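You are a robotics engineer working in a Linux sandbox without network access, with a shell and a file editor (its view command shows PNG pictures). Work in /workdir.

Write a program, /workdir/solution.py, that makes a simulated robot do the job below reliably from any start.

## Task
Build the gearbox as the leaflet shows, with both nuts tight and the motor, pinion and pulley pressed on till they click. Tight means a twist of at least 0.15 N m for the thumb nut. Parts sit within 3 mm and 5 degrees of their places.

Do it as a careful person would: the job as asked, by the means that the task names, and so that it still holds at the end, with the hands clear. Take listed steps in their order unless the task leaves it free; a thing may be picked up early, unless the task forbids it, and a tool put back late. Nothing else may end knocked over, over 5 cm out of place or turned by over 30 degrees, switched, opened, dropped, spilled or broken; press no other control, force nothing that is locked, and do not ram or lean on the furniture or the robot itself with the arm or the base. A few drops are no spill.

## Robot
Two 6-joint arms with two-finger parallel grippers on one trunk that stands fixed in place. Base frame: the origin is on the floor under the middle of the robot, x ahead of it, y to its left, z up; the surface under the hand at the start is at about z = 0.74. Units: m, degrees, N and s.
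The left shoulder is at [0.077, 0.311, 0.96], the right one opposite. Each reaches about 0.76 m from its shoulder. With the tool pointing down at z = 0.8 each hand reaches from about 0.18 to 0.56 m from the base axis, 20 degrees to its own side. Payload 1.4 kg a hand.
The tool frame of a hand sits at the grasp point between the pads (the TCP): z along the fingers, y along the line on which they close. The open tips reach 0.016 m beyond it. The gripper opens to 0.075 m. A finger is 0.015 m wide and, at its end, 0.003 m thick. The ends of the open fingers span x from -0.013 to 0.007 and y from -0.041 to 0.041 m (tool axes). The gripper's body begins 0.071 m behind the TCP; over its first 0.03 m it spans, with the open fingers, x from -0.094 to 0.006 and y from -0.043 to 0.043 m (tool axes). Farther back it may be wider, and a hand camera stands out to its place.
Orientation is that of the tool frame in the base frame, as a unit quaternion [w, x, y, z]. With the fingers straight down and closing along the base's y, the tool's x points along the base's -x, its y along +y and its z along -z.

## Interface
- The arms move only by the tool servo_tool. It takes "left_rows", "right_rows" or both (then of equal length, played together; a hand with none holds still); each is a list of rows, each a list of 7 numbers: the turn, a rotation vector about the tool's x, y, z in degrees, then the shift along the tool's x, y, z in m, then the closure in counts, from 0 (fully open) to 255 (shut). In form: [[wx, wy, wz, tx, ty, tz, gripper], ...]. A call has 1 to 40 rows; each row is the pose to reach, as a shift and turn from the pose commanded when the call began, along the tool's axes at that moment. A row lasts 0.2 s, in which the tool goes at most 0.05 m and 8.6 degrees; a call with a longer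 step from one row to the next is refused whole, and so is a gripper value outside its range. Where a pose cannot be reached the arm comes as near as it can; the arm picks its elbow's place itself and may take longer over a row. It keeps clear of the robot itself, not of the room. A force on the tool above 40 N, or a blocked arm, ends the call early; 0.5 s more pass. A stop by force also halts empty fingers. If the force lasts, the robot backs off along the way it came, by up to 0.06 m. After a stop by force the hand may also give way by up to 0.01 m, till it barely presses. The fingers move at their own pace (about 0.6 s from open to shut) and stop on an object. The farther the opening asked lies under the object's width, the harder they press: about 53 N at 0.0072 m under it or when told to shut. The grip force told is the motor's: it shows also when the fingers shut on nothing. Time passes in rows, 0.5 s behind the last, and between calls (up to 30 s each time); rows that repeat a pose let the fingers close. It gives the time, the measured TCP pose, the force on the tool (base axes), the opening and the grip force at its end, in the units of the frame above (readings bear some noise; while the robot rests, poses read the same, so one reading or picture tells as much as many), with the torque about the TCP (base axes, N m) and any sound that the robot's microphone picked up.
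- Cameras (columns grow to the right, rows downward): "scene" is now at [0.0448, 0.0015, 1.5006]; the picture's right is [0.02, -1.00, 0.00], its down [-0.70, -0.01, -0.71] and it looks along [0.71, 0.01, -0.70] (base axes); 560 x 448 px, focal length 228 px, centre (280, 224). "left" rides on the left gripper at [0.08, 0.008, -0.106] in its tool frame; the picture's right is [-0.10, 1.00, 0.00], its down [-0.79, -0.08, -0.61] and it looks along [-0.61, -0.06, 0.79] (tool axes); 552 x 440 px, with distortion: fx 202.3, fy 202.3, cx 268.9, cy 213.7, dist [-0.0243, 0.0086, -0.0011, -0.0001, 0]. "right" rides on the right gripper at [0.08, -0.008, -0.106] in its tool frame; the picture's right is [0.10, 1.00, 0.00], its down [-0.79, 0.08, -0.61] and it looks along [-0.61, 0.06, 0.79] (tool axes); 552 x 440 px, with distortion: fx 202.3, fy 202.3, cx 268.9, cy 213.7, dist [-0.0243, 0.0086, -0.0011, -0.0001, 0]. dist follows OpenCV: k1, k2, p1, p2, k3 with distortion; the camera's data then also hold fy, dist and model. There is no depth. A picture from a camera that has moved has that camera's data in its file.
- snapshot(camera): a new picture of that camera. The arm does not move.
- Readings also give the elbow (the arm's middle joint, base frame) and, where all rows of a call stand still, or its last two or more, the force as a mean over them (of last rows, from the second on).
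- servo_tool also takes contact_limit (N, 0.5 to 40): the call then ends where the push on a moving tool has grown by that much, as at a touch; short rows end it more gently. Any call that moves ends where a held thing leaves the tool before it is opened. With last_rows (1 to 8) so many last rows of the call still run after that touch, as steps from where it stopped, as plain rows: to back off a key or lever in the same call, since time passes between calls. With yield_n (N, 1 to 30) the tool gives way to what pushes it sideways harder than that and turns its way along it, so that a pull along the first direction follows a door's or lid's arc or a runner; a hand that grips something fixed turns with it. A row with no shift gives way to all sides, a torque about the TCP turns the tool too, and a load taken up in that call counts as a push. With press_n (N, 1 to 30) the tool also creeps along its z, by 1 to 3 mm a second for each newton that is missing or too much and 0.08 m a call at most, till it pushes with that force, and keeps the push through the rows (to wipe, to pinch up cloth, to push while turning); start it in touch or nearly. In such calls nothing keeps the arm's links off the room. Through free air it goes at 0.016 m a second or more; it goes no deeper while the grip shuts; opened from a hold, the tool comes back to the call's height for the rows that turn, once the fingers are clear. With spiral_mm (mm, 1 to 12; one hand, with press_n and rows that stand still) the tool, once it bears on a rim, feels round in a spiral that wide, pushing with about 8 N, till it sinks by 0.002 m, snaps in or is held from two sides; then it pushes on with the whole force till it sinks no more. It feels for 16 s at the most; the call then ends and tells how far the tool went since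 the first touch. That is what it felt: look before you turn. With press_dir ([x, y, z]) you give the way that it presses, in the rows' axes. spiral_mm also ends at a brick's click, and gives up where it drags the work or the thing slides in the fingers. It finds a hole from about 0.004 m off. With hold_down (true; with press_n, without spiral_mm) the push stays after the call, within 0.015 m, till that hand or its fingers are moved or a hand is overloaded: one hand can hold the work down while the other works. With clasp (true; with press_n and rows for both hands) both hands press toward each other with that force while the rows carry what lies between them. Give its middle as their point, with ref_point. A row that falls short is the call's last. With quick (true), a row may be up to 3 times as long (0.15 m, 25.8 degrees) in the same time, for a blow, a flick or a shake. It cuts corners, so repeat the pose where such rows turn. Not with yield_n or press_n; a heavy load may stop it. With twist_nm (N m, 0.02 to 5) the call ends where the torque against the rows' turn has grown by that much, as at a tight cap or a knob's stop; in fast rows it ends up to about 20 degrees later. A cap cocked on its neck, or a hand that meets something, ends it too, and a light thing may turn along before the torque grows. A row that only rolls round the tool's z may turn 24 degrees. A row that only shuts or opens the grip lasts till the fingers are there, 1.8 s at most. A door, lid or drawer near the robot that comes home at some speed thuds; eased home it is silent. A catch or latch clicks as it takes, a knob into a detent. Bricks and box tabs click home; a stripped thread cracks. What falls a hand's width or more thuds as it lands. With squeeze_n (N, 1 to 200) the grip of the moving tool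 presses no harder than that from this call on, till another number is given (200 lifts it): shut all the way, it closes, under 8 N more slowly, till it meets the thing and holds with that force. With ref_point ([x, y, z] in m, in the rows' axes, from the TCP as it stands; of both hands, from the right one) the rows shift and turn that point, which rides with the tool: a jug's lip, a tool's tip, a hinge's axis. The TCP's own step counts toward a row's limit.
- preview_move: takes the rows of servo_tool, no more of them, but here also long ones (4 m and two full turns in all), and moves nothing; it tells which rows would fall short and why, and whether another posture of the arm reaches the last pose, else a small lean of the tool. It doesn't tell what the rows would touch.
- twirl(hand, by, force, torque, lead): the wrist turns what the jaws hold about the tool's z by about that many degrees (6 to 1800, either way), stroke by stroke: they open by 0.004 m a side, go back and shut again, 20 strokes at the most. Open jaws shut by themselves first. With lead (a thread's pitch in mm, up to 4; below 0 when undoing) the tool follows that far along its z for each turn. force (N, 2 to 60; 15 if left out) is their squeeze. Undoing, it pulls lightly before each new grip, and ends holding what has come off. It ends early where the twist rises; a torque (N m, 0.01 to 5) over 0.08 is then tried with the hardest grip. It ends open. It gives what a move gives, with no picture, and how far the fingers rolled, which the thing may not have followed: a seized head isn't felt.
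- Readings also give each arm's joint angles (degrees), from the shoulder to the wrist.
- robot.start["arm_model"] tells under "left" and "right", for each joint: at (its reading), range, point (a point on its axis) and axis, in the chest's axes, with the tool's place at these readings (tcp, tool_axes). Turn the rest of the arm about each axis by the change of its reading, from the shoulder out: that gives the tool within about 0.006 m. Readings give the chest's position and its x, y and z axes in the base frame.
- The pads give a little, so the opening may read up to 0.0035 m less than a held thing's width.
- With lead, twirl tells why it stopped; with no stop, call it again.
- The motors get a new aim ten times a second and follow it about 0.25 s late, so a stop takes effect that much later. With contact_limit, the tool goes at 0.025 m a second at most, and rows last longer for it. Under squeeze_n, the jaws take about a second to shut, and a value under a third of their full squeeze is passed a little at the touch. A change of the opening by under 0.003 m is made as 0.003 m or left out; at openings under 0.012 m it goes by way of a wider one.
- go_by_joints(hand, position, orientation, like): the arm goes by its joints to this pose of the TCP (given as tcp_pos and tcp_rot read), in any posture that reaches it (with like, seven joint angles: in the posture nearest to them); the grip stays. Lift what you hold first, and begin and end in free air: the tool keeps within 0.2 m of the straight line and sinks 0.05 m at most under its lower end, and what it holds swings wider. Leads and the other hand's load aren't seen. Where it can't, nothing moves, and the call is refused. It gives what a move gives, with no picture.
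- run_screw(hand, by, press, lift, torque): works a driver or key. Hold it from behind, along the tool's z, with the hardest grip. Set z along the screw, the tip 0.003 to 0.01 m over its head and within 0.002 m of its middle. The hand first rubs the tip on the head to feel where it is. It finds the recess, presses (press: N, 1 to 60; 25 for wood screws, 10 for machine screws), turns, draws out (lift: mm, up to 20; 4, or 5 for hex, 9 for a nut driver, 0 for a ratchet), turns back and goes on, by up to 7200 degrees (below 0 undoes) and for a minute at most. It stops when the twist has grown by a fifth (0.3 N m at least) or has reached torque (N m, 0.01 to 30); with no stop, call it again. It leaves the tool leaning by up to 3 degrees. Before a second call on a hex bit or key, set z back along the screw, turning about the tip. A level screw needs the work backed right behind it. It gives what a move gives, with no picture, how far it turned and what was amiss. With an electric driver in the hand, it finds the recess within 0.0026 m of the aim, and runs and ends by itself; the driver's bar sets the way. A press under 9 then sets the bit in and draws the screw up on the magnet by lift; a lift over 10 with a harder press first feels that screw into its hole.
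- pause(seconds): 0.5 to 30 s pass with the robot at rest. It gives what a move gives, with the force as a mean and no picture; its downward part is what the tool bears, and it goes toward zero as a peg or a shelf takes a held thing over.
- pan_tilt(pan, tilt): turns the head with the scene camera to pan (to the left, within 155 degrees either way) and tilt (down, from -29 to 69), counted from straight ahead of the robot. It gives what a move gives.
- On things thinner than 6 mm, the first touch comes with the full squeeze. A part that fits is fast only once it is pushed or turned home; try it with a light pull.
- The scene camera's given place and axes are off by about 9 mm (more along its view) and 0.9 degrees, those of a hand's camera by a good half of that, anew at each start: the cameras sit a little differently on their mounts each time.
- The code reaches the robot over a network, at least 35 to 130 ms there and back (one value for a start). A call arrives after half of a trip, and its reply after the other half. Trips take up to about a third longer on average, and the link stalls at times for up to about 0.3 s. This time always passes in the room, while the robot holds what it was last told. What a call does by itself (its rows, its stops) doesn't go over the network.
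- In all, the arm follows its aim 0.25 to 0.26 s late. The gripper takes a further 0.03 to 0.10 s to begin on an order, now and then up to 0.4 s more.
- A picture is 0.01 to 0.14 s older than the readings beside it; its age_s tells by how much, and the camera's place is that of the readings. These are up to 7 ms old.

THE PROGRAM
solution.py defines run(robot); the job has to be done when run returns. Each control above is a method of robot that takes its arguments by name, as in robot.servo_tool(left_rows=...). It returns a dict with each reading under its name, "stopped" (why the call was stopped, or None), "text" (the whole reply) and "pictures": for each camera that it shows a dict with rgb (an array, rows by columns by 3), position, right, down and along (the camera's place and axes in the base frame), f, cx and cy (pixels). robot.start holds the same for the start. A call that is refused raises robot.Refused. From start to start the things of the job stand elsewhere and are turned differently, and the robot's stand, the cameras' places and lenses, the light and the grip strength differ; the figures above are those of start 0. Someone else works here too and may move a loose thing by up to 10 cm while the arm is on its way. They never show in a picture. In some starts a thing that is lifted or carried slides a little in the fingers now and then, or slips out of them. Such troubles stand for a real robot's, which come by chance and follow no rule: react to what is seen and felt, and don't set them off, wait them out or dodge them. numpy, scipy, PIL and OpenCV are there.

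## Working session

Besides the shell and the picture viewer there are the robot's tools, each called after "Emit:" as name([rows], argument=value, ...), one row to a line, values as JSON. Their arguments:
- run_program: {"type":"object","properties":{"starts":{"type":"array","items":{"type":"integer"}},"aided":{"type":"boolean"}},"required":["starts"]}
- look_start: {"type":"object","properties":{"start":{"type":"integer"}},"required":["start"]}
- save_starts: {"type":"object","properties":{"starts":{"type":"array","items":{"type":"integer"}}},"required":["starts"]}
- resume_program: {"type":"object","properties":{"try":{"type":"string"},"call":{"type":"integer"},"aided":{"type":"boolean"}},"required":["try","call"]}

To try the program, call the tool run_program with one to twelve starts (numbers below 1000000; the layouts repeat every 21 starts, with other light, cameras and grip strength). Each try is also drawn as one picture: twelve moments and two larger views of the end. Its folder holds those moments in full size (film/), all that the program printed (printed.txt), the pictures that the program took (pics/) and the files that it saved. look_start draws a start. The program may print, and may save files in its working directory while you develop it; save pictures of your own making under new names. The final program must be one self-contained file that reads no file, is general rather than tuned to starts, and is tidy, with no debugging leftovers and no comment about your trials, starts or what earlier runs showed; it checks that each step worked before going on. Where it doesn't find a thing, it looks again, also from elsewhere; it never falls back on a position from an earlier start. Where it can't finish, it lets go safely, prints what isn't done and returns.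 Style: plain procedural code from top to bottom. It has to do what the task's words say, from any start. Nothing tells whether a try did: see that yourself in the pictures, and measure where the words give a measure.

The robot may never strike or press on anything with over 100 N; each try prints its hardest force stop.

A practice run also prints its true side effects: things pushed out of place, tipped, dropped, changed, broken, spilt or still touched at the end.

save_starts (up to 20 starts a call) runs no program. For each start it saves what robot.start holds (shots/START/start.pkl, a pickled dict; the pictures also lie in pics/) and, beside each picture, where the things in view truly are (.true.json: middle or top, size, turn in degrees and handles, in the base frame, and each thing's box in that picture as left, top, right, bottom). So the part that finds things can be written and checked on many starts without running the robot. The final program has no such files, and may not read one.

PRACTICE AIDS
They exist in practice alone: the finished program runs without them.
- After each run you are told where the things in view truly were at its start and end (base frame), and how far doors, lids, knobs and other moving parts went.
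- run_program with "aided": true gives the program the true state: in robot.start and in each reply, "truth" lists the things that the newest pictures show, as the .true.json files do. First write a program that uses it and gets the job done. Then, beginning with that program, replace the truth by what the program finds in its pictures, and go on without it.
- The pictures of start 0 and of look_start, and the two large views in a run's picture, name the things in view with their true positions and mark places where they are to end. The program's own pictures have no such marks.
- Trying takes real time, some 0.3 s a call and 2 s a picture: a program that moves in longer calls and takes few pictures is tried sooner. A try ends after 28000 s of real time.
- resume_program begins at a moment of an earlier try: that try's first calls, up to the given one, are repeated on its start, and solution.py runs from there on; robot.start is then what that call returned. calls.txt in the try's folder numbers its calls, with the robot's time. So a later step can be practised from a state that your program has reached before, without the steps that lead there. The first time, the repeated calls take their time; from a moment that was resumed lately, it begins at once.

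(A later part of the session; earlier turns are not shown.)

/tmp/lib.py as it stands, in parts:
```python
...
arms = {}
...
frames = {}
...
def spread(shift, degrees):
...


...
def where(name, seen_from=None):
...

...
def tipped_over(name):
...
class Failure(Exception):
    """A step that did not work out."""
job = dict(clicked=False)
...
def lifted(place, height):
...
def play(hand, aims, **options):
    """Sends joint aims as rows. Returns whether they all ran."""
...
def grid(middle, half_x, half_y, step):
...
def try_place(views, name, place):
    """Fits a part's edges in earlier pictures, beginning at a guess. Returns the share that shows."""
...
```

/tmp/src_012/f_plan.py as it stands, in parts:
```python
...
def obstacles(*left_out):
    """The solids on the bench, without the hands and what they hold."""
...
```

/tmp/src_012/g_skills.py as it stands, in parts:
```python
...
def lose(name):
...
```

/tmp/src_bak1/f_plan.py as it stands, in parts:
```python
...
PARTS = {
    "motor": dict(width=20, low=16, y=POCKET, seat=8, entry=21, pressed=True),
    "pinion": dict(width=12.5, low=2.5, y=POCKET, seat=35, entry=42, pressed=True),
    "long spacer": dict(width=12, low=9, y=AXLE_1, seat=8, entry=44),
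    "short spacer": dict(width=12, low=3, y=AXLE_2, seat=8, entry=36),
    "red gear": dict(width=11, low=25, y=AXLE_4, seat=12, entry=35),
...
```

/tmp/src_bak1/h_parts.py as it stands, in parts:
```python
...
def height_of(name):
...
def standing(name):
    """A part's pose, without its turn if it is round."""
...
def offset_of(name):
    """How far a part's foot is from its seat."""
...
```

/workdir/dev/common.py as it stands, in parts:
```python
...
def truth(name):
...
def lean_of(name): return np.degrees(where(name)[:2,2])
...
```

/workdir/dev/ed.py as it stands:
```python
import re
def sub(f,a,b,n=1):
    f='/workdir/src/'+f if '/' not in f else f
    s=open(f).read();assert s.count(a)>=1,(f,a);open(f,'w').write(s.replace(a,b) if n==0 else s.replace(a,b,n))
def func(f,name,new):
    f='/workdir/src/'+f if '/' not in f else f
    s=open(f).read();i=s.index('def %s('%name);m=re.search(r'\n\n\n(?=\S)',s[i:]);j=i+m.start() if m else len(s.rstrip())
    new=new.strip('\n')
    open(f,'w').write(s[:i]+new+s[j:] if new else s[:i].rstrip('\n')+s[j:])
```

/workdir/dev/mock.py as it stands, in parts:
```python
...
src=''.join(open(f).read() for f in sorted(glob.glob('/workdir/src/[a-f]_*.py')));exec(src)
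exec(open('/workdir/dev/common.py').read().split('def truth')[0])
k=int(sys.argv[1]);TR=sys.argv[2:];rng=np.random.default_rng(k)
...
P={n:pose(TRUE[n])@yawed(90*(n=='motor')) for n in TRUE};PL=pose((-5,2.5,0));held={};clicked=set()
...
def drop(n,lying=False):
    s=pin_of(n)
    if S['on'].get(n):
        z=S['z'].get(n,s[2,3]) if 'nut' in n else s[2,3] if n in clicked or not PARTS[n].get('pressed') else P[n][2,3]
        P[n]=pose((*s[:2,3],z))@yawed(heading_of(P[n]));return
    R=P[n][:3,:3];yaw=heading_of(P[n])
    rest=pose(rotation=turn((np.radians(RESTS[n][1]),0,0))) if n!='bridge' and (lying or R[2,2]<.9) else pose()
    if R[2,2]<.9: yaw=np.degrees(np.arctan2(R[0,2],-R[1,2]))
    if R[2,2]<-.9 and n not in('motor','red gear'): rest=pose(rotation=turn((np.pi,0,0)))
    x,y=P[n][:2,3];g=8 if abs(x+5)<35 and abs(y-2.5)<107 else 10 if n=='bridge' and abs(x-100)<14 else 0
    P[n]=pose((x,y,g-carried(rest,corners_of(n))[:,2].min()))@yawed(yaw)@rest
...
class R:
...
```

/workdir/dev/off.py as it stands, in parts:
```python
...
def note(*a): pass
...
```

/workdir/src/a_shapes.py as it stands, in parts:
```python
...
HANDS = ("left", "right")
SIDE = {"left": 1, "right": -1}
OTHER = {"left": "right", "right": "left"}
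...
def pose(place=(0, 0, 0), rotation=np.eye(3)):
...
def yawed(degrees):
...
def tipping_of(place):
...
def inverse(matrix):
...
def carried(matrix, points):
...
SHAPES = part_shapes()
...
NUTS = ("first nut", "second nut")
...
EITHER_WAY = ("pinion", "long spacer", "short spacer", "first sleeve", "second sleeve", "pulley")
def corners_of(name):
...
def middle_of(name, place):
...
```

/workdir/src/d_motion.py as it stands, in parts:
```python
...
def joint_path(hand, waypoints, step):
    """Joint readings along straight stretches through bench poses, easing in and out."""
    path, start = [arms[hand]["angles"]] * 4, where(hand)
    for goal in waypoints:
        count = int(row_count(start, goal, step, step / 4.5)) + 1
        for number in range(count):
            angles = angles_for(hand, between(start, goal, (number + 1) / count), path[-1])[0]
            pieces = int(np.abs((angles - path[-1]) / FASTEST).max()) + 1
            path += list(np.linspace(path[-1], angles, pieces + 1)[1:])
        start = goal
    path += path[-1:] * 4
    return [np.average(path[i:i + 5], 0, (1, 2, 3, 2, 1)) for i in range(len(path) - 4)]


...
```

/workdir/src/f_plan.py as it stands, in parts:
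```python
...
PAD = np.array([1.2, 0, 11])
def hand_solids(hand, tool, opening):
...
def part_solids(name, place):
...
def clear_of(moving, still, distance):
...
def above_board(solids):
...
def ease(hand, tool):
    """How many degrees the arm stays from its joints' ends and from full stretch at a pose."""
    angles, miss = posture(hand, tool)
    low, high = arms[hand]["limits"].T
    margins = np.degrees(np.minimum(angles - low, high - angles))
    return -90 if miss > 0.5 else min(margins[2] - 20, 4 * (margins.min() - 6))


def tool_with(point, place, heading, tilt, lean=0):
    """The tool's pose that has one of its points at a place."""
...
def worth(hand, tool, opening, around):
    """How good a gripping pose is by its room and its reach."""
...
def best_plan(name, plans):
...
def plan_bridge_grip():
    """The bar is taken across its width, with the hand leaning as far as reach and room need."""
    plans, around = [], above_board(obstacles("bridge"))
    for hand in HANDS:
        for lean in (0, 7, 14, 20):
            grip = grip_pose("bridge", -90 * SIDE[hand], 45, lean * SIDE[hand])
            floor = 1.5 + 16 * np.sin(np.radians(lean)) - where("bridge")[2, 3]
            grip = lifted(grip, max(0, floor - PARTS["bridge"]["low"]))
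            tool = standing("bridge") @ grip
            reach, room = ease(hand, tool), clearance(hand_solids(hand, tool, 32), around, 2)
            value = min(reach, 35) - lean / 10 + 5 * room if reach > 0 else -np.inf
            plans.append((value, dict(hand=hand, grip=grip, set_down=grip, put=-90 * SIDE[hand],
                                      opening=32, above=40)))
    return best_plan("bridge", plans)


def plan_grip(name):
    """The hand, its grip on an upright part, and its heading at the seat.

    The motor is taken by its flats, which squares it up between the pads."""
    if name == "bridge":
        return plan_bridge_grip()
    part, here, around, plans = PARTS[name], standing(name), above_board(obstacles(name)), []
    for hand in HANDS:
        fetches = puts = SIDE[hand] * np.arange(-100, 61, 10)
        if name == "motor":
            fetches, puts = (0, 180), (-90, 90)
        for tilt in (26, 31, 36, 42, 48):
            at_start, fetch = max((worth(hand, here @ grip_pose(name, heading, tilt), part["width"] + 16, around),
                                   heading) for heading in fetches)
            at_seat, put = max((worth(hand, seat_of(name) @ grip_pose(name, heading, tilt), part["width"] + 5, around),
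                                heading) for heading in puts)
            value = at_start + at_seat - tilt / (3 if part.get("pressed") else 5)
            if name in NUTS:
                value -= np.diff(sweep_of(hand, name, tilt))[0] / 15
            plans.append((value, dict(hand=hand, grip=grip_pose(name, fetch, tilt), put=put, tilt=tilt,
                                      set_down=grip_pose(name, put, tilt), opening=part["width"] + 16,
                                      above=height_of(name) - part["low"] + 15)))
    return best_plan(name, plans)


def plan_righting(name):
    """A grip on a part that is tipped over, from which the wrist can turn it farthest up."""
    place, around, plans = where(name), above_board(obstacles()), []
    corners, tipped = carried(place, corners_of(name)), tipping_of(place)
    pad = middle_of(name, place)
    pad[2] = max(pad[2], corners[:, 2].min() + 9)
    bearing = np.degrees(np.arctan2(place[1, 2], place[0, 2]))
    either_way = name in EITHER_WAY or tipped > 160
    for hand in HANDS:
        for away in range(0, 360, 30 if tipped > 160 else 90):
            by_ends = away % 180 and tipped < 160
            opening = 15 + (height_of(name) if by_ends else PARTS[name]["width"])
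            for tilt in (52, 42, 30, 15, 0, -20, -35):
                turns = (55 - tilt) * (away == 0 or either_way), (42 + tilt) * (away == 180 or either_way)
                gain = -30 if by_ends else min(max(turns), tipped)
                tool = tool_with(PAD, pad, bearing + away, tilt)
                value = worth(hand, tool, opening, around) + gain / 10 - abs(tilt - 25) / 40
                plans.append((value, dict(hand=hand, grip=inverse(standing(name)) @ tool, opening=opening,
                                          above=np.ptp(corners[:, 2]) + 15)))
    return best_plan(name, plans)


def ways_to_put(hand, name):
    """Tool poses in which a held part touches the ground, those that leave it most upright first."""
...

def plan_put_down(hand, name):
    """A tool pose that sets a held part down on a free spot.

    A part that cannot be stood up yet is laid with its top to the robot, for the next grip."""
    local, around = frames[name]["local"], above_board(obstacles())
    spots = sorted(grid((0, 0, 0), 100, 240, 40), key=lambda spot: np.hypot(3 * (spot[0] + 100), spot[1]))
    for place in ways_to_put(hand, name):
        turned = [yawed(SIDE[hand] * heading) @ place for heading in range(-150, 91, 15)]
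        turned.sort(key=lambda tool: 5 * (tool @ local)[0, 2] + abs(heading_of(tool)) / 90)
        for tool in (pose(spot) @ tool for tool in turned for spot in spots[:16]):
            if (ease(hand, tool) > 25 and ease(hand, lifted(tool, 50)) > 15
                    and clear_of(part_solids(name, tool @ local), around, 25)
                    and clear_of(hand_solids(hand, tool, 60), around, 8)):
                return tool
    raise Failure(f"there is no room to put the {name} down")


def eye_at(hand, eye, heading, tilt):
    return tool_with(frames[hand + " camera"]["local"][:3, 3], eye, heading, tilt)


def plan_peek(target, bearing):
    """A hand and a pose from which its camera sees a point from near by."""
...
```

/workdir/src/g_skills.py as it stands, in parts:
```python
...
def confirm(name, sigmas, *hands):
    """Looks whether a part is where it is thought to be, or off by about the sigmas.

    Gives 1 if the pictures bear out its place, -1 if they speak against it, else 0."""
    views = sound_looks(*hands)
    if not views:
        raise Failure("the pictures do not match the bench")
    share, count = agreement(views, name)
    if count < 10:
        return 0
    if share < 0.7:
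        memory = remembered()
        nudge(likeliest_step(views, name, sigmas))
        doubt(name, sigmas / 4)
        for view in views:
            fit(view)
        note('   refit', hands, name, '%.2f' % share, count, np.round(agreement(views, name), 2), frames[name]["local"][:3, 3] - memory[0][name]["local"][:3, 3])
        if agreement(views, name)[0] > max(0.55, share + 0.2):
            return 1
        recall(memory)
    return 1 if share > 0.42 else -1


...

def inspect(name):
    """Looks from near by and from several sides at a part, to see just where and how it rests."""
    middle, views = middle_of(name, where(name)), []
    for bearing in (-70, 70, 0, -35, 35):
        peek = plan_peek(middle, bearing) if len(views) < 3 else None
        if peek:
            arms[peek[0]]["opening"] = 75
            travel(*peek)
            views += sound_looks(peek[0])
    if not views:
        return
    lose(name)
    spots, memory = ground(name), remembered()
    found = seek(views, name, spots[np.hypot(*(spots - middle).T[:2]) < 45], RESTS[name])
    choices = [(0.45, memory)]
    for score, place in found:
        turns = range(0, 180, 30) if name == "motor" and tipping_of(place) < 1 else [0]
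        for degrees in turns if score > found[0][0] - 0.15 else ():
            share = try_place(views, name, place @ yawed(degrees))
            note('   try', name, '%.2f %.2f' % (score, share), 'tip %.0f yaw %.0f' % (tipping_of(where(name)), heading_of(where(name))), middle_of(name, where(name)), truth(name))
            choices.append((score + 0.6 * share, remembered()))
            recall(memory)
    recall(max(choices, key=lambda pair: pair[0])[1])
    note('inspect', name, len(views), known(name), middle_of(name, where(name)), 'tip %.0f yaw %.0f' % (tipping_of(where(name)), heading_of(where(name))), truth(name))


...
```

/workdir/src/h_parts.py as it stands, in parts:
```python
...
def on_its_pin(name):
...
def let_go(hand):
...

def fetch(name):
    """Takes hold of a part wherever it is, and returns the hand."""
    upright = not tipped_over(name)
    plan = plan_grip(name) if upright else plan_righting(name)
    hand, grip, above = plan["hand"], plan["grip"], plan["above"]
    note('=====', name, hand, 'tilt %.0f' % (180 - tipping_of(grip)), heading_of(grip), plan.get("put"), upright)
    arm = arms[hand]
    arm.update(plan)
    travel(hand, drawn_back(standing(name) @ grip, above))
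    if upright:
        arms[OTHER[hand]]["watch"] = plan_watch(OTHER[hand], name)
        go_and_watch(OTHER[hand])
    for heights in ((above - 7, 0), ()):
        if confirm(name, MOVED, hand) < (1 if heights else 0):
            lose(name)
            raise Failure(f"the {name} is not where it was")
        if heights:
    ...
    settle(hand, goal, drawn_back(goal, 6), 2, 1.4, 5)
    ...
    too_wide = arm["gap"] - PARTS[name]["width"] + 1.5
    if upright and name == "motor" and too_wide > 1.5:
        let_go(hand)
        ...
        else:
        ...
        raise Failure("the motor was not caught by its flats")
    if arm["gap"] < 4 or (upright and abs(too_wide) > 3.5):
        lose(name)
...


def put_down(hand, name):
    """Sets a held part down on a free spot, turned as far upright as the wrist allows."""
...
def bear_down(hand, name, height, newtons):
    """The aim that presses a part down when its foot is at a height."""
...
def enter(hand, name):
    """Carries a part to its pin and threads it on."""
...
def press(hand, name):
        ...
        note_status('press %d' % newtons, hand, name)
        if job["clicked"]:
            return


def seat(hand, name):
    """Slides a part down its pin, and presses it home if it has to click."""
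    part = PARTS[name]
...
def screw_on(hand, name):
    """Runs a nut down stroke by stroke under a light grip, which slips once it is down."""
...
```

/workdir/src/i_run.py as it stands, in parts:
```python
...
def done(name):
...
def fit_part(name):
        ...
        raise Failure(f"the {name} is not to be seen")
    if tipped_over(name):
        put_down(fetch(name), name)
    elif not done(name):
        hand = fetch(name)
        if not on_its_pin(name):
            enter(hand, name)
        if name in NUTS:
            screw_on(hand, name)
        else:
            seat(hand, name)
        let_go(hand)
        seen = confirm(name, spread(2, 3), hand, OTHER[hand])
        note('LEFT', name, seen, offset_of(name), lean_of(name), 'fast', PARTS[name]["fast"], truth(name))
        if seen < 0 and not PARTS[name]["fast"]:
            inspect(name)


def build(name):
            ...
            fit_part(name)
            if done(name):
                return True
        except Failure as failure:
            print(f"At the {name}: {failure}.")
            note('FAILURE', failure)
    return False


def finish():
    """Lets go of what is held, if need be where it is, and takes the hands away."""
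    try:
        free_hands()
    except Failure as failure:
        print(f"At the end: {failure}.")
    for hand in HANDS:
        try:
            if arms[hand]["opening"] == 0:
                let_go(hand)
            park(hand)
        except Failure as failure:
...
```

```bash
cd /workdir; cat > /tmp/e.py <<'EOF'
import sys;sys.path.insert(0,'/workdir/dev')
from ed import *
sub('f_plan.py','''    pad = middle_of(name, place)
''','''    gripped = min(SHAPES[name], key=lambda shape: abs(2 * shape["half"][1] - PARTS[name]["width"]))
    pad = carried(place, gripped["middle"])
''')
func('f_plan.py','plan_put_down','''
def plan_put_down(hand, name):
    """A tool pose that sets a held part down on a free spot before its seat.

    A part that cannot be stood up yet is laid with its top to the robot, for the next grip."""
    local, around = frames[name]["local"], above_board(obstacles())
    spots = [spot for spot in grid((0, 0, 0), 100, 240, 40) if spot[0] < -50 or abs(spot[1]) > 130]
    for place in ways_to_put(hand, name):
        choices = []
        for heading in SIDE[hand] * np.arange(-150, 91, 15):
            for spot in spots:
                tool = pose(spot) @ yawed(heading) @ place
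                away = np.hypot(3 * (spot[0] + 100), spot[1] - 0.7 * PARTS[name]["y"])
                choices.append((away / 50 + 5 * (tool @ local)[0, 2] + abs(heading) / 90, tool))
        for _, tool in sorted(choices, key=lambda pair: pair[0])[:250]:
            if (ease(hand, tool) > 25 and ease(hand, lifted(tool, 50)) > 15
                    and clear_of(part_solids(name, tool @ local), around, 25)
                    and clear_of(hand_solids(hand, tool, 60), around, 8)):
                return tool
    raise Failure(f"there is no room to put the {name} down")
''')
sub('h_parts.py','''        if job["clicked"]:
            return
''','''        if job["clicked"]:
            return
        if np.linalg.norm(offset_of(name)) > 6 + newtons / 3:
            play(hand, [bear_down(hand, name, PARTS[name]["entry"] + 10, 0)])
            raise Failure(f"the {name} gives way sideways")
''')
M='/workdir/dev/mock.py'
sub(M,"    x,y=P[n][:2,3];g=","    if R[2,2]<-.9 and n in EITHER_WAY: rest=pose()\n    x,y=P[n][:2,3];g=")
EOF
python3 /tmp/e.py; sed -n '/^def best_plan/,/^def plan_bridge/p' src/f_plan.py; sh dev/build.sh x7; export OMP_NUM_THREADS=1
(timeout 570 python3 -u dev/mock.py 1 "topple:motor" "topple:pinion:(-90,100,40)" "topple:long spacer:(-12,125,-103)" "drop:short spacer:(60,130,0)" "topple:first sleeve:(60,-130,100)" "drop:bridge:(61,6,1)"> /tmp/m1.txt 2>&1 &) ; timeout 570 python3 -u dev/mock.py 2 "drop:motor:(-100,-120,30)" "topple:short spacer:(-60,20,0)" "topple:yellow gear:(60,200,0)" "topple:white gear:(-60,40,200)" "topple:second sleeve:(-60,-20,30)" "topple:pulley:(-90,-150,70)" > /tmp/m2.txt 2>&1; cat /tmp/m1.txt /tmp/m2.txt
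```

```text
def best_plan(name, plans):
    value, plan = max(plans, key=lambda pair: pair[0])
    if value < -20:
        raise Failure(f"there is no way to take hold of the {name}")
    return plan


def plan_bridge_grip():
1978 solution.py
MOCK topple:motor
At the motor: the motor has slipped out.
MOCK drop:motor:(-100,-120,30)
At the motor: the motor has slipped out.
At the motor: there is no way to take hold of the motor.
At the motor: there is no way to take hold of the motor.
At the motor: there is no way to take hold of the motor.
At the motor: there is no way to take hold of the motor.
At the motor: there is no way to take hold of the motor.
At the motor: there is no way to take hold of the motor.
At the motor: there is no way to take hold of the motor.
At the motor: there is no way to take hold of the motor.
At the motor: there is no way to take hold of the motor.
At the motor: there is no way to take hold of the motor.
At the motor: there is no way to take hold of the motor.
Not done: motor, pinion, long spacer, short spacer, red gear, blue gear, yellow gear, white gear, first sleeve, second sleeve, bridge, first nut, second nut, pulley.
clock 103 real 51
blue gear [-80. 258. -11.]; white gear [  2. 204. -27.]; yellow gear [ 84. 230. -19.]; motor [ -95. -185.   -8.]; pinion [-30. 100. -27.]; long spacer [ 30. 124.  -8.]; short spacer [ 90. 150.  -8.]; bridge [105.   0. -38.]; first nut [-90. -80. -53.]; second nut [-30. -80. -53.]; first sleeve [ 30. -80.  -8.]; second sleeve [ 90. -80.  -8.]; red gear [ -80. -202.  -12.]; pulley [  15. -202.  -54.]; 
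```

```bash
cd /workdir; ps aux | grep mock.py | head -3 | cut -c1-100; cat /tmp/m1.txt | cut -c1-200; f(){ grep "=====\|FAIL\|inspect\|put down\|LEFT\|Error\|gap [0-9.]* 0$" /tmp/mock$1/dev.txt | grep -v "lead" | cut -c1-170; }; f 1 | head -60
```

```text
agent     6266  0.0  0.0   7696  3020 ?        S    15:28   0:00 timeout 570 python3 -u dev/mock.py 
agent     6289  0.0  0.0   4320  2676 ?        S    15:29   0:00 grep mock.py
MOCK topple:motor
At the motor: the motor has slipped out.
[21 39 30] inspect motor 3 True [-94.97 164.99  17.  ] tip 0 yaw 90 err [ 0.03 -0.01 -0.  ] tilt 0 yaw 90
[21 39 30] ===== motor left tilt 26 180.0 -90 True
[28 51 33] gap 13.525824952973558 0
[30 55 33] FAILURE the motor has slipped out
[48 95 44] inspect motor 3 True [-51.05 136.19   7.47] tip 90 yaw -7 err [ 0.02 -0.08 -0.03] tilt 90 yaw 90
[48 95 45] ===== motor left tilt 15 -0.15124299073978242 None False
[53 101 46] gap 18.43245598301735 0
[54 103 46] put down [-94.57   5.4   20.42] -134.99999999999997 tilt 18 87.13915972446696
[69 145 54] inspect motor 3 True [-99.77  -0.1    7.45] tip 90 yaw -125 err [ 0.03 -0.04 -0.05] tilt 90 yaw -45
[69 145 54] ===== motor right tilt 42 45.18589035655222 None False
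[75 158 56] gap 18.406031939790168 0
[76 160 56] put down [-108.78   45.05   20.79] 150.0 tilt 39 8.886469117782834
```

```bash
cd /workdir; pkill -f mock.py; cat > /tmp/e.py <<'EOF'
import sys;sys.path.insert(0,'/workdir/dev')
from ed import *
func('f_plan.py','best_plan','''
def best_of(plans, least):
    value, plan = max(plans, key=lambda pair: pair[0])
    return plan if value > least else None
''')
sub('f_plan.py','return best_plan("bridge", plans)','return best_of(plans, -20)')
sub('f_plan.py','''    return best_plan(name, plans)


def plan_righting''','''    return best_of(plans, -12)


def plan_righting''')
func('f_plan.py','plan_righting','''
def plan_rescue(name):
    """A grip on a part that lies badly, from which the wrist can turn it as far upright as may be."""
    place, around, plans = where(name), above_board(obstacles()), []
    corners, tipped = carried(place, corners_of(name)), tipping_of(place)
    gripped = min(SHAPES[name], key=lambda shape: abs(2 * shape["half"][1] - PARTS[name]["width"]))
    pad = carried(place, gripped["middle"])
    pad[2] = max(pad[2], corners[:, 2].min() + 9)
    bearing, lying = np.degrees(np.arctan2(place[1, 2], place[0, 2])), 20 < tipped < 160
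    either_way = name in EITHER_WAY or not lying
    for hand in HANDS:
        for away in range(0, 360, 90 if lying else 15):
            by_ends = lying and away % 180
            opening = 15 + (height_of(name) if by_ends else PARTS[name]["width"])
            for tilt in (52, 42, 30, 15, 0, -20, -35):
                turns = (55 - tilt) * (away == 0 or either_way), (42 + tilt) * (away == 180 or either_way)
                gain = -30 if by_ends else min(max(turns), tipped)
                tool = tool_with(PAD, pad, bearing + away, tilt)
                value = worth(hand, tool, opening, around) + gain / 10 - abs(tilt - 25) / 40
                plans.append((value, dict(hand=hand, grip=inverse(standing(name)) @ tool, opening=opening,
                                          above=np.ptp(corners[:, 2]) + 15)))
    return best_of(plans, -20)
''')
sub('h_parts.py','''def fetch(name):
    """Takes hold of a part wherever it is, and returns the hand."""
    upright = not tipped_over(name)
    plan = plan_grip(name) if upright else plan_righting(name)
    hand, grip, above = plan["hand"], plan["grip"], plan["above"]
''','''def fetch(name, plan):
    """Takes hold of a part as planned, and returns the hand."""
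    if plan is None:
        raise Failure(f"there is no way to take hold of the {name}")
    hand, grip, above, to_fit = plan["hand"], plan["grip"], plan["above"], "put" in plan
''')
sub('h_parts.py',', upright)',', to_fit)')
sub('h_parts.py','    if upright:','    if to_fit:')
sub('h_parts.py','    if upright and name','    if to_fit and name')
sub('h_parts.py','(upright and abs','(to_fit and abs')
sub('i_run.py','''    if tipped_over(name):
        put_down(fetch(name), name)
    elif not done(name):
        hand = fetch(name)
        if not on_its_pin(name):
            enter(hand, name)
        if name in NUTS:
            screw_on(hand, name)
        else:
            seat(hand, name)
        let_go(hand)
        seen = confirm(name, spread(2, 3), hand, OTHER[hand])
        note('LEFT', name, seen, offset_of(name), lean_of(name), 'fast', PARTS[name]["fast"], truth(name))
        if seen < 0 and not PARTS[name]["fast"]:
            inspect(name)
''','''    if done(name):
        return
    plan = None if tipped_over(name) else plan_grip(name)
    if plan is None:
        put_down(fetch(name, plan_rescue(name)), name)
        return
    hand = fetch(name, plan)
    if not on_its_pin(name):
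        enter(hand, name)
    if name in NUTS:
        screw_on(hand, name)
    else:
        seat(hand, name)
    let_go(hand)
    seen = confirm(name, spread(2, 3), hand, OTHER[hand])
    note('LEFT', name, seen, offset_of(name), lean_of(name), 'fast', PARTS[name]["fast"], truth(name))
    if seen < 0 and not PARTS[name]["fast"]:
        inspect(name)
''')
sub('f_plan.py','''    value, plan = max(plans, key=lambda pair: pair[0])
''','''    value, plan = max(plans, key=lambda pair: pair[0])
    note('   plan value %.1f' % value)
''')
EOF
python3 /tmp/e.py; sh dev/build.sh x7; export OMP_NUM_THREADS=1
timeout 570 python3 -u dev/mock.py 1 "topple:motor" "topple:pinion:(-90,100,40)" "topple:long spacer:(-12,125,-103)" "drop:short spacer:(60,130,0)" "topple:first sleeve:(60,-130,100)" "drop:bridge:(61,6,1)"> /tmp/m1.txt 2>&1 & timeout 570 python3 -u dev/mock.py 2 "drop:motor:(-100,-120,30)" "topple:short spacer:(-60,20,0)" "topple:yellow gear:(60,200,0)" "topple:white gear:(-65,40,200)" "topple:second sleeve:(-60,-20,30)" "topple:pulley:(-90,-150,70)" > /tmp/m2.txt 2>&1; wait; cat /tmp/m1.txt /tmp/m2.txt
```

```text
1980 solution.py
MOCK topple:motor
At the motor: the motor has slipped out.
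MOCK topple:pinion:(-90,100,40)
At the pinion: the pinion has slipped out.
MOCK topple:long spacer:(-12,125,-103)
At the long spacer: the long spacer has slipped out.
MOCK hit left -1.2 {'b'} at 492
MOCK drop:short spacer:(60,130,0)
At the short spacer: the short spacer has slipped out.
MOCK topple:first sleeve:(60,-130,100)
At the first sleeve: the first sleeve has slipped out.
MOCK drop:bridge:(61,6,1)
At the bridge: the bridge has slipped out.
At the bridge: the bridge is not where it was.
MOCK hit left -6.4 {'first sleeve', 'p', 'white gear'} at 1000
At the bridge: the bridge is not where it was.
At the bridge: the bridge is not where it was.
At the bridge: the bridge is not where it was.
At the bridge: the bridge is not where it was.
At the bridge: the bridge is not where it was.
At the bridge: the bridge is not where it was.
At the bridge: the bridge is not where it was.
At the bridge: the fingers missed the bridge.
MOCK hit left -1.0 {'bridge'} at 1241
At the bridge: the bridge is not where it was.
MOCK hit right -2.5 {'white gear'} at 1286
MOCK hit left -1.8 {'bridge'} at 1317
At the bridge: the fingers missed the bridge.
Not done: bridge, first nut, second nut, pulley.
clock 1335 real 414
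blue gear [0. 0. 0.]; white gear [0. 0. 0.]; yellow gear [0. 0. 0.]; motor [0. 0. 0.]; pinion [0. 0. 0.]; long spacer [0. 0. 0.]; short spacer [0. 0. 0.]; bridge [ 66.    3.5 -48. ]; first nut [-90. -80. -53.]; second nut [-30. -80. -53.]; first sleeve [0. 0. 0.]; second sleeve [0. 0. 0.]; red gear [0. 0. 0.]; pulley [  15. -202.  -54.]; MOCK drop:motor:(-100,-120,30)
At the motor: the motor has slipped out.
MOCK topple:short spacer:(-60,20,0)
At the short spacer: the short spacer has slipped out.
MOCK topple:yellow gear:(60,200,0)
At the yellow gear: the yellow gear has slipped out.
MOCK hit left -1.9 {'yellow gear'} at 473
MOCK hit left -2.5 {'yellow gear'} at 485
MOCK limit right [35. 65. 27. 89. 89. 95.] at 543
MOCK limit right [35. 67. 21. 93. 89. 95.] at 543
MOCK limit right [35. 68. 18. 95. 89. 94.] at 544
MOCK limit right [34. 65. 20. 94. 89. 91.] at 544
MOCK limit right [32. 62. 25. 92. 88. 86.] at 544
MOCK topple:white gear:(-65,40,200)
At the white gear: the white gear has slipped out.
MOCK topple:second sleeve:(-60,-20,30)
At the second sleeve: the second sleeve has slipped out.
MOCK hit left -2.9 {'p'} at 832
MOCK topple:pulley:(-90,-150,70)
At the pulley: the pulley has slipped out.
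The gearbox is built.
clock 1240 real 346
blue gear [0. 0. 0.]; white gear [0. 0. 0.]; yellow gear [0. 0. 0.]; motor [0. 0. 0.]; pinion [0. 0. 0.]; long spacer [0. 0. 0.]; short spacer [0. 0. 0.]; bridge [0. 0. 0.]; first nut [0. 0. 0.]; second nut [0. 0. 0.]; first sleeve [0. 0. 0.]; second sleeve [0. 0. 0.]; red gear [0. 0. 0.]; pulley [0. 0. 0.]; 
```

```bash
cd /workdir; grep -v "unseen\|settle" /tmp/mock1/dev.txt | grep -A22 "the bridge has slipped" | cut -c1-190; echo; grep -v "unseen\|settle" /tmp/mock2/dev.txt | grep -A28 "the yellow gear has slipped" | cut -c1-190;  grep -v "unseen\|settle" /tmp/mock2/dev.txt | grep -A9 "the second sleeve has slipped" | cut -c1-190; grep "plan value" /tmp/mock1/dev.txt | awk '{print $NF}' | tr '\n' ' '
```

```text
[527 963 272] FAILURE the bridge has slipped out
[539 986 280]    seek bridge [('0.50', 0, [62.0, 5.0, 3.0]), ('-0.38', 0, [-10.0, 5.0, 53.0])]
[541 990 282]    seek bridge [('0.54', 0, [61.0, 48.0, 3.0]), ('-0.51', 0, [1.0, -2.0, 63.0])]
[541 990 282]    try bridge 0.54 0.45 tip 0 yaw 1 [60.59 48.91  2.06] err [-0.41 42.91 -0.46] tilt 0 yaw 1
[541 990 282] inspect bridge 1 True [60.59 48.91  2.06] tip 0 yaw 1 err [-0.41 42.91 -0.46] tilt 0 yaw 1
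[541 990 282]    plan value 28.2
[541 990 282] ===== bridge left tilt 45 -89.99999999999999 -90 True
[542 994 282]    watch (array([  42.98, -178.13,   78.01]), np.float64(15.000000000000002))
[545 998 285]    refit ('left',) bridge 0.45 195 [  0.44 195.  ] [ 0.06 -1.67  0.02]
[547 1000 286]    refit ('left',) bridge 0.26 279 [  0.27 270.  ] [ 0.02 -4.43 -0.02]
[547 1000 286] FAILURE the bridge is not where it was
[555 1018 294]    seek bridge [('0.50', 0, [62.0, 6.0, 3.0]), ('-0.39', 0, [-9.0, 5.0, 53.0])]
[557 1022 296]    seek bridge [('0.55', 0, [61.0, 30.0, 3.0]), ('-0.50', 0, [1.0, 6.0, 63.0])]
[557 1022 297]    try bridge 0.55 0.39 tip 0 yaw 1 [60.93 29.4   2.13] err [-0.07 23.4  -0.4 ] tilt 0 yaw 1
[557 1022 297] inspect bridge 1 True [60.93 29.4   2.13] tip 0 yaw 1 err [-0.07 23.4  -0.4 ] tilt 0 yaw 1
[557 1022 297]    plan value 25.6
[557 1022 297] ===== bridge left tilt 45 -89.99999999999999 -90 True
[558 1027 297]    watch (array([  42.99, -178.13,   78.01]), np.float64(15.000000000000002))
[561 1030 300]    refit ('left',) bridge 0.41 197 [  0.48 217.  ] [  0.3  -15.31  -0.03]
[561 1030 300] FAILURE the bridge is not where it was
[569 1048 307]    seek bridge [('0.50', 0, [62.0, 6.0, 3.0]), ('-0.38', 0, [-9.0, 5.0, 52.0])]
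[571 1052 309]    seek bridge [('0.55', 0, [61.0, 28.0, 3.0]), ('-0.49', 0, [1.0, 0.0, 63.0])]
[571 1052 309]    try bridge 0.55 0.39 tip 0 yaw 1 [60.94 26.82  2.12] err [-0.06 20.82 -0.41] tilt 0 yaw 1

[256 434 150] FAILURE the yellow gear has slipped out
[268 455 156]    seek yellow gear [('0.55', 0, [63.0, 196.0, 7.0]), ('0.70', 32, [61.0, 196.0, 9.0]), ('0.42', 90, [57.0, 191.0, 20.0]), ('0.40', 90, [48.0, 192.0, 20.0]), ('0.52', 180, [70.
[274 469 160]    seek yellow gear [('0.29', 0, [63.0, 192.0, 7.0]), ('0.53', 32, [60.0, 196.0, 9.0]), ('0.13', 90, [52.0, 201.0, 20.0]), ('0.13', 90, [57.0, 194.0, 20.0]), ('0.38', 180, [67.
[274 469 160]    try yellow gear 0.53 0.99 tip 33 yaw 0 [ 60.07 196.09   9.42] err [ 0.07 -0.09 -0.04] tilt 33 yaw 0
[274 469 160] inspect yellow gear 3 True [ 60.07 196.09   9.42] tip 33 yaw 0 err [ 0.07 -0.09 -0.04] tilt 33 yaw 0
[274 469 161]    plan value -6.6
[274 469 161] ===== yellow gear left tilt 42 0.09424477048673906 None False
[278 474 163] pick [ 60.04 199.97   3.56] off [-0.05 -0.01 -0.06]
[279 475 163] gap 18.05029877376183 0
[280 477 163] put down [-104.07    5.66   22.15] -74.99999999999997 tilt 42 33.134436840119704
[295 517 169]    seek yellow gear [('0.68', 0, [-108.0, -2.0, 7.0]), ('0.82', 32, [-105.0, -1.0, 9.0]), ('0.28', 90, [-113.0, 1.0, 20.0]), ('0.30', 90, [-105.0, -7.0, 20.0]), ('0.63', 180, [
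[295 517 170]    try yellow gear 0.82 0.96 tip 33 yaw -74 [-105.08   -1.64    9.42] err [ 0.1  -0.02 -0.04] tilt 33 yaw -75
[295 517 171]    try yellow gear 0.68 0.14 tip 0 yaw -0 [-108.96   -4.08    7.  ] err [-3.78 -2.46 -2.46] tilt 33 yaw -75
[295 517 171] inspect yellow gear 3 True [-105.08   -1.64    9.42] tip 33 yaw -74 err [ 0.1  -0.02 -0.04] tilt 33 yaw -75
[295 517 171]    plan value 19.9
[295 517 171] ===== yellow gear right tilt 30 14.811612100571214 None False
[300 529 173] pick [-101.39   -0.67    3.52] off [ 0.05 -0.01  0.01]
[301 530 173] gap 38.99832452745724 0
[302 532 174] put down [-99.52  -0.88  22.81] -60.00000000000007 tilt 0 2.93960796449657
[317 576 180]    seek yellow gear [('0.78', 0, [-100.0, -0.0, 7.0]), ('0.59', 33, [-98.0, -0.0, 9.0]), ('0.19', 90, [-108.0, -2.0, 20.0]), ('0.16', 90, [-102.0, -8.0, 20.0]), ('0.61', 180, [
[317 576 181]    try yellow gear 0.78 0.98 tip 0 yaw -0 [-99.83  -0.05   7.  ] err [ 0.02 -0.05 -0.  ] tilt 0 yaw -150
[317 576 181] inspect yellow gear 3 True [-99.83  -0.05   7.  ] tip 0 yaw -0 err [ 0.02 -0.05 -0.  ] tilt 0 yaw -150
[317 576 183]    plan value 23.3
[317 576 183] ===== yellow gear left tilt 36 -0.0 -70 True
[318 578 183]    watch (array([-141.82,  -96.4 ,   51.58]), np.float64(-35.0))
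[321 580 185] pick [-99.83  -0.05  -0.  ] off [-0.03  0.04  0.04]
[322 581 185] gap 39.0026382536918 0
[324 587 185]    watch (array([-141.82,  -96.4 ,   51.58]), np.float64(-35.0))
[328 592 188]    held 1 [ 0.1  -0.15 23.85] tilt [-0.05 -0.17] yaw -70.0 in hand [ 9.39 -0.01 22.18] 36.2 err [-0.   -0.03 -0.02] tilt 0 yaw 140
[438 777 242] FAILURE the second sleeve has slipped out
[450 799 247]    seek second sleeve [('-0.23', 0, [-73.0, -6.0, 20.0]), ('0.25', 90, [-50.0, -38.0, 7.0]), ('-0.50', 0, [-5.0, -91.0, 84.0])]
[458 821 251]    seek second sleeve [('-0.05', 0, [-63.0, -28.0, 20.0]), ('0.51', 90, [-50.0, -37.0, 7.0]), ('-0.57', 0, [-3.0, -90.0, 31.0])]
[458 821 252]    try second sleeve 0.51 0.98 tip 90 yaw 61 [-50.23 -37.35   7.18] err [-0.23 -0.03  0.2 ] tilt 90 yaw 30
[458 821 252] inspect second sleeve 3 True [-50.23 -37.35   7.18] tip 90 yaw 61 err [-0.23 -0.03  0.2 ] tilt 90 yaw 30
[458 821 253]    plan value -1.6
[458 821 253] ===== second sleeve left tilt 42 -60.19578311048149 None False
[463 834 255] pick [-60.06 -19.98   6.89] off [-0.09  0.01 -0.01]
[464 834 255] gap 12.513488858275494 0
[465 836 255] put down [-108.76  -84.96   28.28] -150.0000000000001 tilt 42 173.49677365976757
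14.1 15.4 24.1 13.1 23.4 22.8 24.8 23.4 19.4 9.7 24.1 19.7 23.5 24.3 25.3 22.4 24.0 24.0 21.7 24.1 28.4 25.2 26.8 28.2 25.6 25.0 24.7 24.8 26.7 27.0 27.2 37.6 29.4 23.1 
```

```bash
cd /workdir; cat > /tmp/e.py <<'EOF'
import sys;sys.path.insert(0,'/workdir/dev')
from ed import *
func('f_plan.py','plan_rescue','''
def plan_rescue(name):
    """A grip on a part that lies badly, from which the wrist can turn it as far upright as may be."""
    place, around, plans = where(name), above_board(obstacles()), []
    corners, tipped = carried(place, corners_of(name)), tipping_of(place)
    gripped = min(SHAPES[name], key=lambda shape: abs(2 * shape["half"][1] - PARTS[name]["width"]))
    pad = carried(place, gripped["middle"])
    pad[2] = max(pad[2], corners[:, 2].min() + 9)
    bearing, lying = np.degrees(np.arctan2(place[1, 2], place[0, 2])), 20 < tipped < 160
    either_way = name in EITHER_WAY or not lying
    for away in range(0, 360, 90 if 45 < tipped < 135 else 15):
        closing = yawed(bearing + away)[:3, 1]
        extent = (carried(place, gripped["corners"]) - pad) @ closing
        askew, top_ahead = lying * abs(np.sin(np.radians(away))), abs(away - 180) > 90
        if askew > 0.9:
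            extent = (corners - pad) @ closing
        opening = min(np.ptp(extent) + 15, 75)
        for tilt in (52, 42, 30, 15, 0, -20, -35):
            turns = (55 - tilt) * (top_ahead or either_way), (42 + tilt) * (not top_ahead or either_way)
            gain = min(max(turns), tipped) * (1 - askew) - 30 * askew
            tool = tool_with(PAD, pad + closing * (extent.max() + extent.min()) / 2, bearing + away, tilt)
            for hand in HANDS:
                value = worth(hand, tool, opening, around) + gain / 10 - abs(tilt - 25) / 40
                plans.append((value, dict(hand=hand, grip=inverse(standing(name)) @ tool, opening=opening,
                                          above=np.ptp(corners[:, 2]) + 15)))
    return best_of(plans, -20)
''')
sub('d_motion.py','''    path += path[-1:] * 4
''','''    low, high = arms[hand]["limits"].T
    path = np.clip(path + path[-1:] * 4, low + 0.04, high - 0.04)
''')
sub('g_skills.py','''def inspect(name):''','''def inspect(name, earlier_views=()):''')
sub('g_skills.py','''        peek = plan_peek(middle, bearing) if len(views) < 3 else None
''','''        target = middle - (0, bearing * (name == "bridge"), 0)
        peek = plan_peek(target, bearing) if len(views) < 3 else None
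''')
sub('g_skills.py','''    if not views:
        return
    lose(name)
''','''    views += earlier_views
    if not views:
        return
    lose(name)
''')
sub('g_skills.py','share = try_place(views, name','share = try_place(views[:4], name')
sub('g_skills.py','''                    inspect(name)
        if all''','''                    inspect(name, views[::-1])
        if all''')
EOF
python3 /tmp/e.py; sh dev/build.sh x7; export OMP_NUM_THREADS=1
timeout 570 python3 -u dev/mock.py 1 "topple:yellow gear:(60,200,0)" "drop:bridge:(61,6,1)" "slide:first nut" "slide:second nut" "move:pulley:(-60,-200,0)"> /tmp/m1.txt 2>&1 & timeout 570 python3 -u dev/mock.py 2 "slide:pinion" "topple:blue gear:(-60,200,50)" "slide:red gear" "slide:bridge" "move:bridge:(-100,0,8)" > /tmp/m2.txt 2>&1; wait; cat /tmp/m1.txt /tmp/m2.txt
```

```text
1987 solution.py
MOCK topple:yellow gear:(60,200,0)
At the yellow gear: the yellow gear has slipped out.
MOCK drop:bridge:(61,6,1)
At the bridge: the bridge has slipped out.
MOCK move:pulley:(-60,-200,0)
MOCK hit right -10.6 {'second nut', 'b'} at 456
MOCK hit right -12.3 {'b'} at 467
At the bridge: the fingers missed the bridge.
MOCK hit left -1.3 {'bridge'} at 475
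MOCK hit right -5.7 {'second nut', 'b'} at 517
MOCK hit right -12.1 {'b'} at 528
MOCK hit right -12.4 {'pulley', 'second nut', 'b'} at 533
/workdir/solution.py:774: RuntimeWarning: Mean of empty slice.
  spot = pixels[expected > 0].mean(0)
numpy/_core/_methods.py:136: RuntimeWarning: invalid value encountered in divide
  ret = um.true_divide(
Traceback (most recent call last):
  File "/workdir/dev/mock.py", line 141, in <module>
    t=time.time();G['run'](R());print('clock %.0f real %.0f'%(S['clock'],time.time()-t))
                  ~~~~~~~~^^^^^
  File "/workdir/solution.py", line 1985, in run
    try: _run(robot)
         ~~~~^^^^^^^
  File "/workdir/solution.py", line 1930, in run
    while left_to_do and build(left_to_do[0]):
                         ~~~~~^^^^^^^^^^^^^^^
  File "/workdir/solution.py", line 1893, in build
    fit_part(name)
    ~~~~~~~~^^^^^^
  File "/workdir/solution.py", line 1875, in fit_part
    hand = fetch(name, plan)
  File "/workdir/solution.py", line 1628, in fetch
    go_and_watch(OTHER[hand])
    ~~~~~~~~~~~~^^^^^^^^^^^^^
  File "/workdir/solution.py", line 1605, in go_and_watch
    look(hand)
    ~~~~^^^^^^
  File "/workdir/solution.py", line 1374, in look
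    fit(view, None if arms[hand]["aligned"] and degrees < 1 else coarse_step(view))
    ~~~^^^^^^^^^^^^^^^^^^^^^^^^^^^^^^^^^^^^^^^^^^^^^^^^^^^^^^^^^^^^^^^^^^^^^^^^^^^^
  File "/workdir/solution.py", line 697, in fit
    edges = expected_edges(view, scenery(ARM_FRAMES) + view["hands"] if earlier else scenery())
  File "/workdir/solution.py", line 613, in expected_edges
    local, along, stretch = outline_points(shape, carried(inverse(place), eye[:3, 3]),
                            ~~~~~~~~~~~~~~^^^^^^^^^^^^^^^^^^^^^^^^^^^^^^^^^^^^^^^^^^^^
  File "/workdir/solution.py", line 601, in outline_points
    marks = np.arange(step / 2, ends[-1], step)
ValueError: arange: cannot compute length
MOCK slide:pinion
MOCK slide:red gear
MOCK topple:blue gear:(-60,200,50)
At the blue gear: the blue gear has slipped out.
MOCK move:bridge:(-100,0,8)
MOCK hit left -12.0 {'white gear', 'p', 'yellow gear', 'b'} at 409
At the bridge: the pictures do not match the bench.
MOCK hit left -19.5 {'blue gear', 'b', 'pinion', 'p', 'yellow gear', 'motor', 'short spacer', 'first sleeve', 'white gear', 'long spacer'} at 415
At the bridge: the bridge is not where it was.
MOCK slide:bridge
The gearbox is built.
clock 718 real 252
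blue gear [0. 0. 0.]; white gear [0. 0. 0.]; yellow gear [0. 0. 0.]; motor [0. 0. 0.]; pinion [0. 0. 0.]; long spacer [0. 0. 0.]; short spacer [0. 0. 0.]; bridge [0. 0. 0.]; first nut [0. 0. 0.]; second nut [0. 0. 0.]; first sleeve [0. 0. 0.]; second sleeve [0. 0. 0.]; red gear [0. 0. 0.]; pulley [0. 0. 0.]; 
```

```bash
cd /workdir; grep -v "unseen" /tmp/mock1/dev.txt | grep -A26 "the bridge has slipped" | cut -c1-190; echo; grep -v "unseen" /tmp/mock2/dev.txt | grep -m1 -B2 -A16 "===== bridge" | cut -c1-190
```

```text
[290 412 174] FAILURE the bridge has slipped out
[302 435 184]    seek bridge [('0.50', 0, [62.0, 5.0, 3.0]), ('-0.37', 0, [-9.0, -1.0, 53.0])]
[309 454 190]    seek bridge [('0.57', 0, [62.0, 5.0, 3.0]), ('-0.60', 0, [-4.0, -3.0, 51.0])]
[309 454 192]    try bridge 0.57 1.00 tip 0 yaw 1 [60.96  6.03  2.55] err [-0.04  0.03  0.03] tilt 0 yaw 1
[309 454 192] inspect bridge 7 True [60.96  6.03  2.55] tip 0 yaw 1 err [-0.04  0.03  0.03] tilt 0 yaw 1
[309 454 192]    plan value 36.2
[309 454 192] ===== bridge left tilt 47 -90.0 -90 True
[311 467 192]    watch (array([  42.99, -178.16,   77.98]), np.float64(15.000000000000002))
[316 474 196]    settle [-0.07 -0.02 -0.18] [0.   0.03 0.01]
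[316 474 196] pick [60.99  6.03 -0.01] off [0.06 0.02 0.17]
[317 475 196] gap 0.0 0
[317 475 196] FAILURE the fingers missed the bridge
[327 495 205]    seek bridge [('0.50', 0, [62.0, 6.0, 3.0]), ('-0.37', 0, [-10.0, 0.0, 53.0])]
[334 514 213]    seek bridge [('0.57', 0, [62.0, 6.0, 3.0]), ('-0.59', 0, [-5.0, 3.0, 51.0])]
[334 514 214]    try bridge 0.57 1.00 tip 0 yaw 1 [60.98  5.98  2.54] err [-0.02 -0.02  0.02] tilt 0 yaw 1
[334 514 214] inspect bridge 7 True [60.98  5.98  2.54] tip 0 yaw 1 err [-0.02 -0.02  0.02] tilt 0 yaw 1
[334 514 214]    plan value 36.2
[334 514 214] ===== bridge left tilt 47 -90.0 -90 True
[336 528 215]    watch (array([  42.99, -178.16,   77.98]), np.float64(15.000000000000002))
[338 533 216]    look failed right 0.02 (np.float64(0.0), 0) [ 0.  0. -0.] 0.0021586217078697445
[340 533 216]    look failed right 0.02 (np.float64(0.0), 0) [ 0.  0. -0.] 0.002319791756391282
[342 533 217]    look failed right 0.5 (np.float64(0.0), 0) [ 0.  0. -0.] 0.0009147617542293684
[344 533 217] Traceback (most recent call last):
  File "/workdir/solution.py", line 1985, in run
    try: _run(robot)
         ~~~~^^^^^^^
  File "/workdir/solution.py", line 1930, in run

[280 400 168] LEFT second sleeve 1 [-0.02 -0.03 -0.14] [ 0.12 -0.03] fast False err [-0.02 -0.06 -0.14] tilt 0 yaw 10
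[280 400 168]    plan value 27.8
[280 400 168] ===== bridge left tilt 48 -89.99999999999999 -90 True
[282 411 169]    watch (array([ -43.38, -183.99,  109.59]), np.float64(-35.0))
[285 415 170]    look failed left 0.02 (np.float64(0.0), 0) [-0. -0. -0.] 0.003794120173353753
[287 415 171]    look failed left 0.02 (np.float64(0.0), 0) [-0. -0. -0.] 0.0038780450195937135
[289 415 172]    look failed left 0.5 (np.float64(0.0), 0) [-0. -0. -0.] 0.003344784837956143
[291 415 172]    look failed left 1 (np.float64(0.0), 0) [-0. -0. -0.] 0.0029702535601514603
[292 415 172] FAILURE the pictures do not match the bench
[292 415 172]    plan value 27.7
[292 415 172] ===== bridge left tilt 48 -89.99999999999999 -90 True
[293 422 172]    watch (array([ -43.38, -183.99,  109.59]), np.float64(-35.0))
[294 422 174]    refit ('left',) bridge 0.19 211 [  0.18 212.  ] [-0.19 -0.09  0.  ]
[294 422 174] FAILURE the bridge is not where it was
[302 439 183]    seek bridge [('0.49', 0, [-100.0, 2.0, 3.0])]
[310 464 191]    seek bridge [('0.59', 0, [-100.0, 0.0, 3.0])]
[310 464 192]    try bridge 0.59 1.00 tip 0 yaw 8 [-99.98  -0.02   2.49] err [ 0.02 -0.02 -0.03] tilt 0 yaw 8
[310 464 192] inspect bridge 7 True [-99.98  -0.02   2.49] tip 0 yaw 8 err [ 0.02 -0.02 -0.03] tilt 0 yaw 8
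[310 464 192]    plan value 45.0
```

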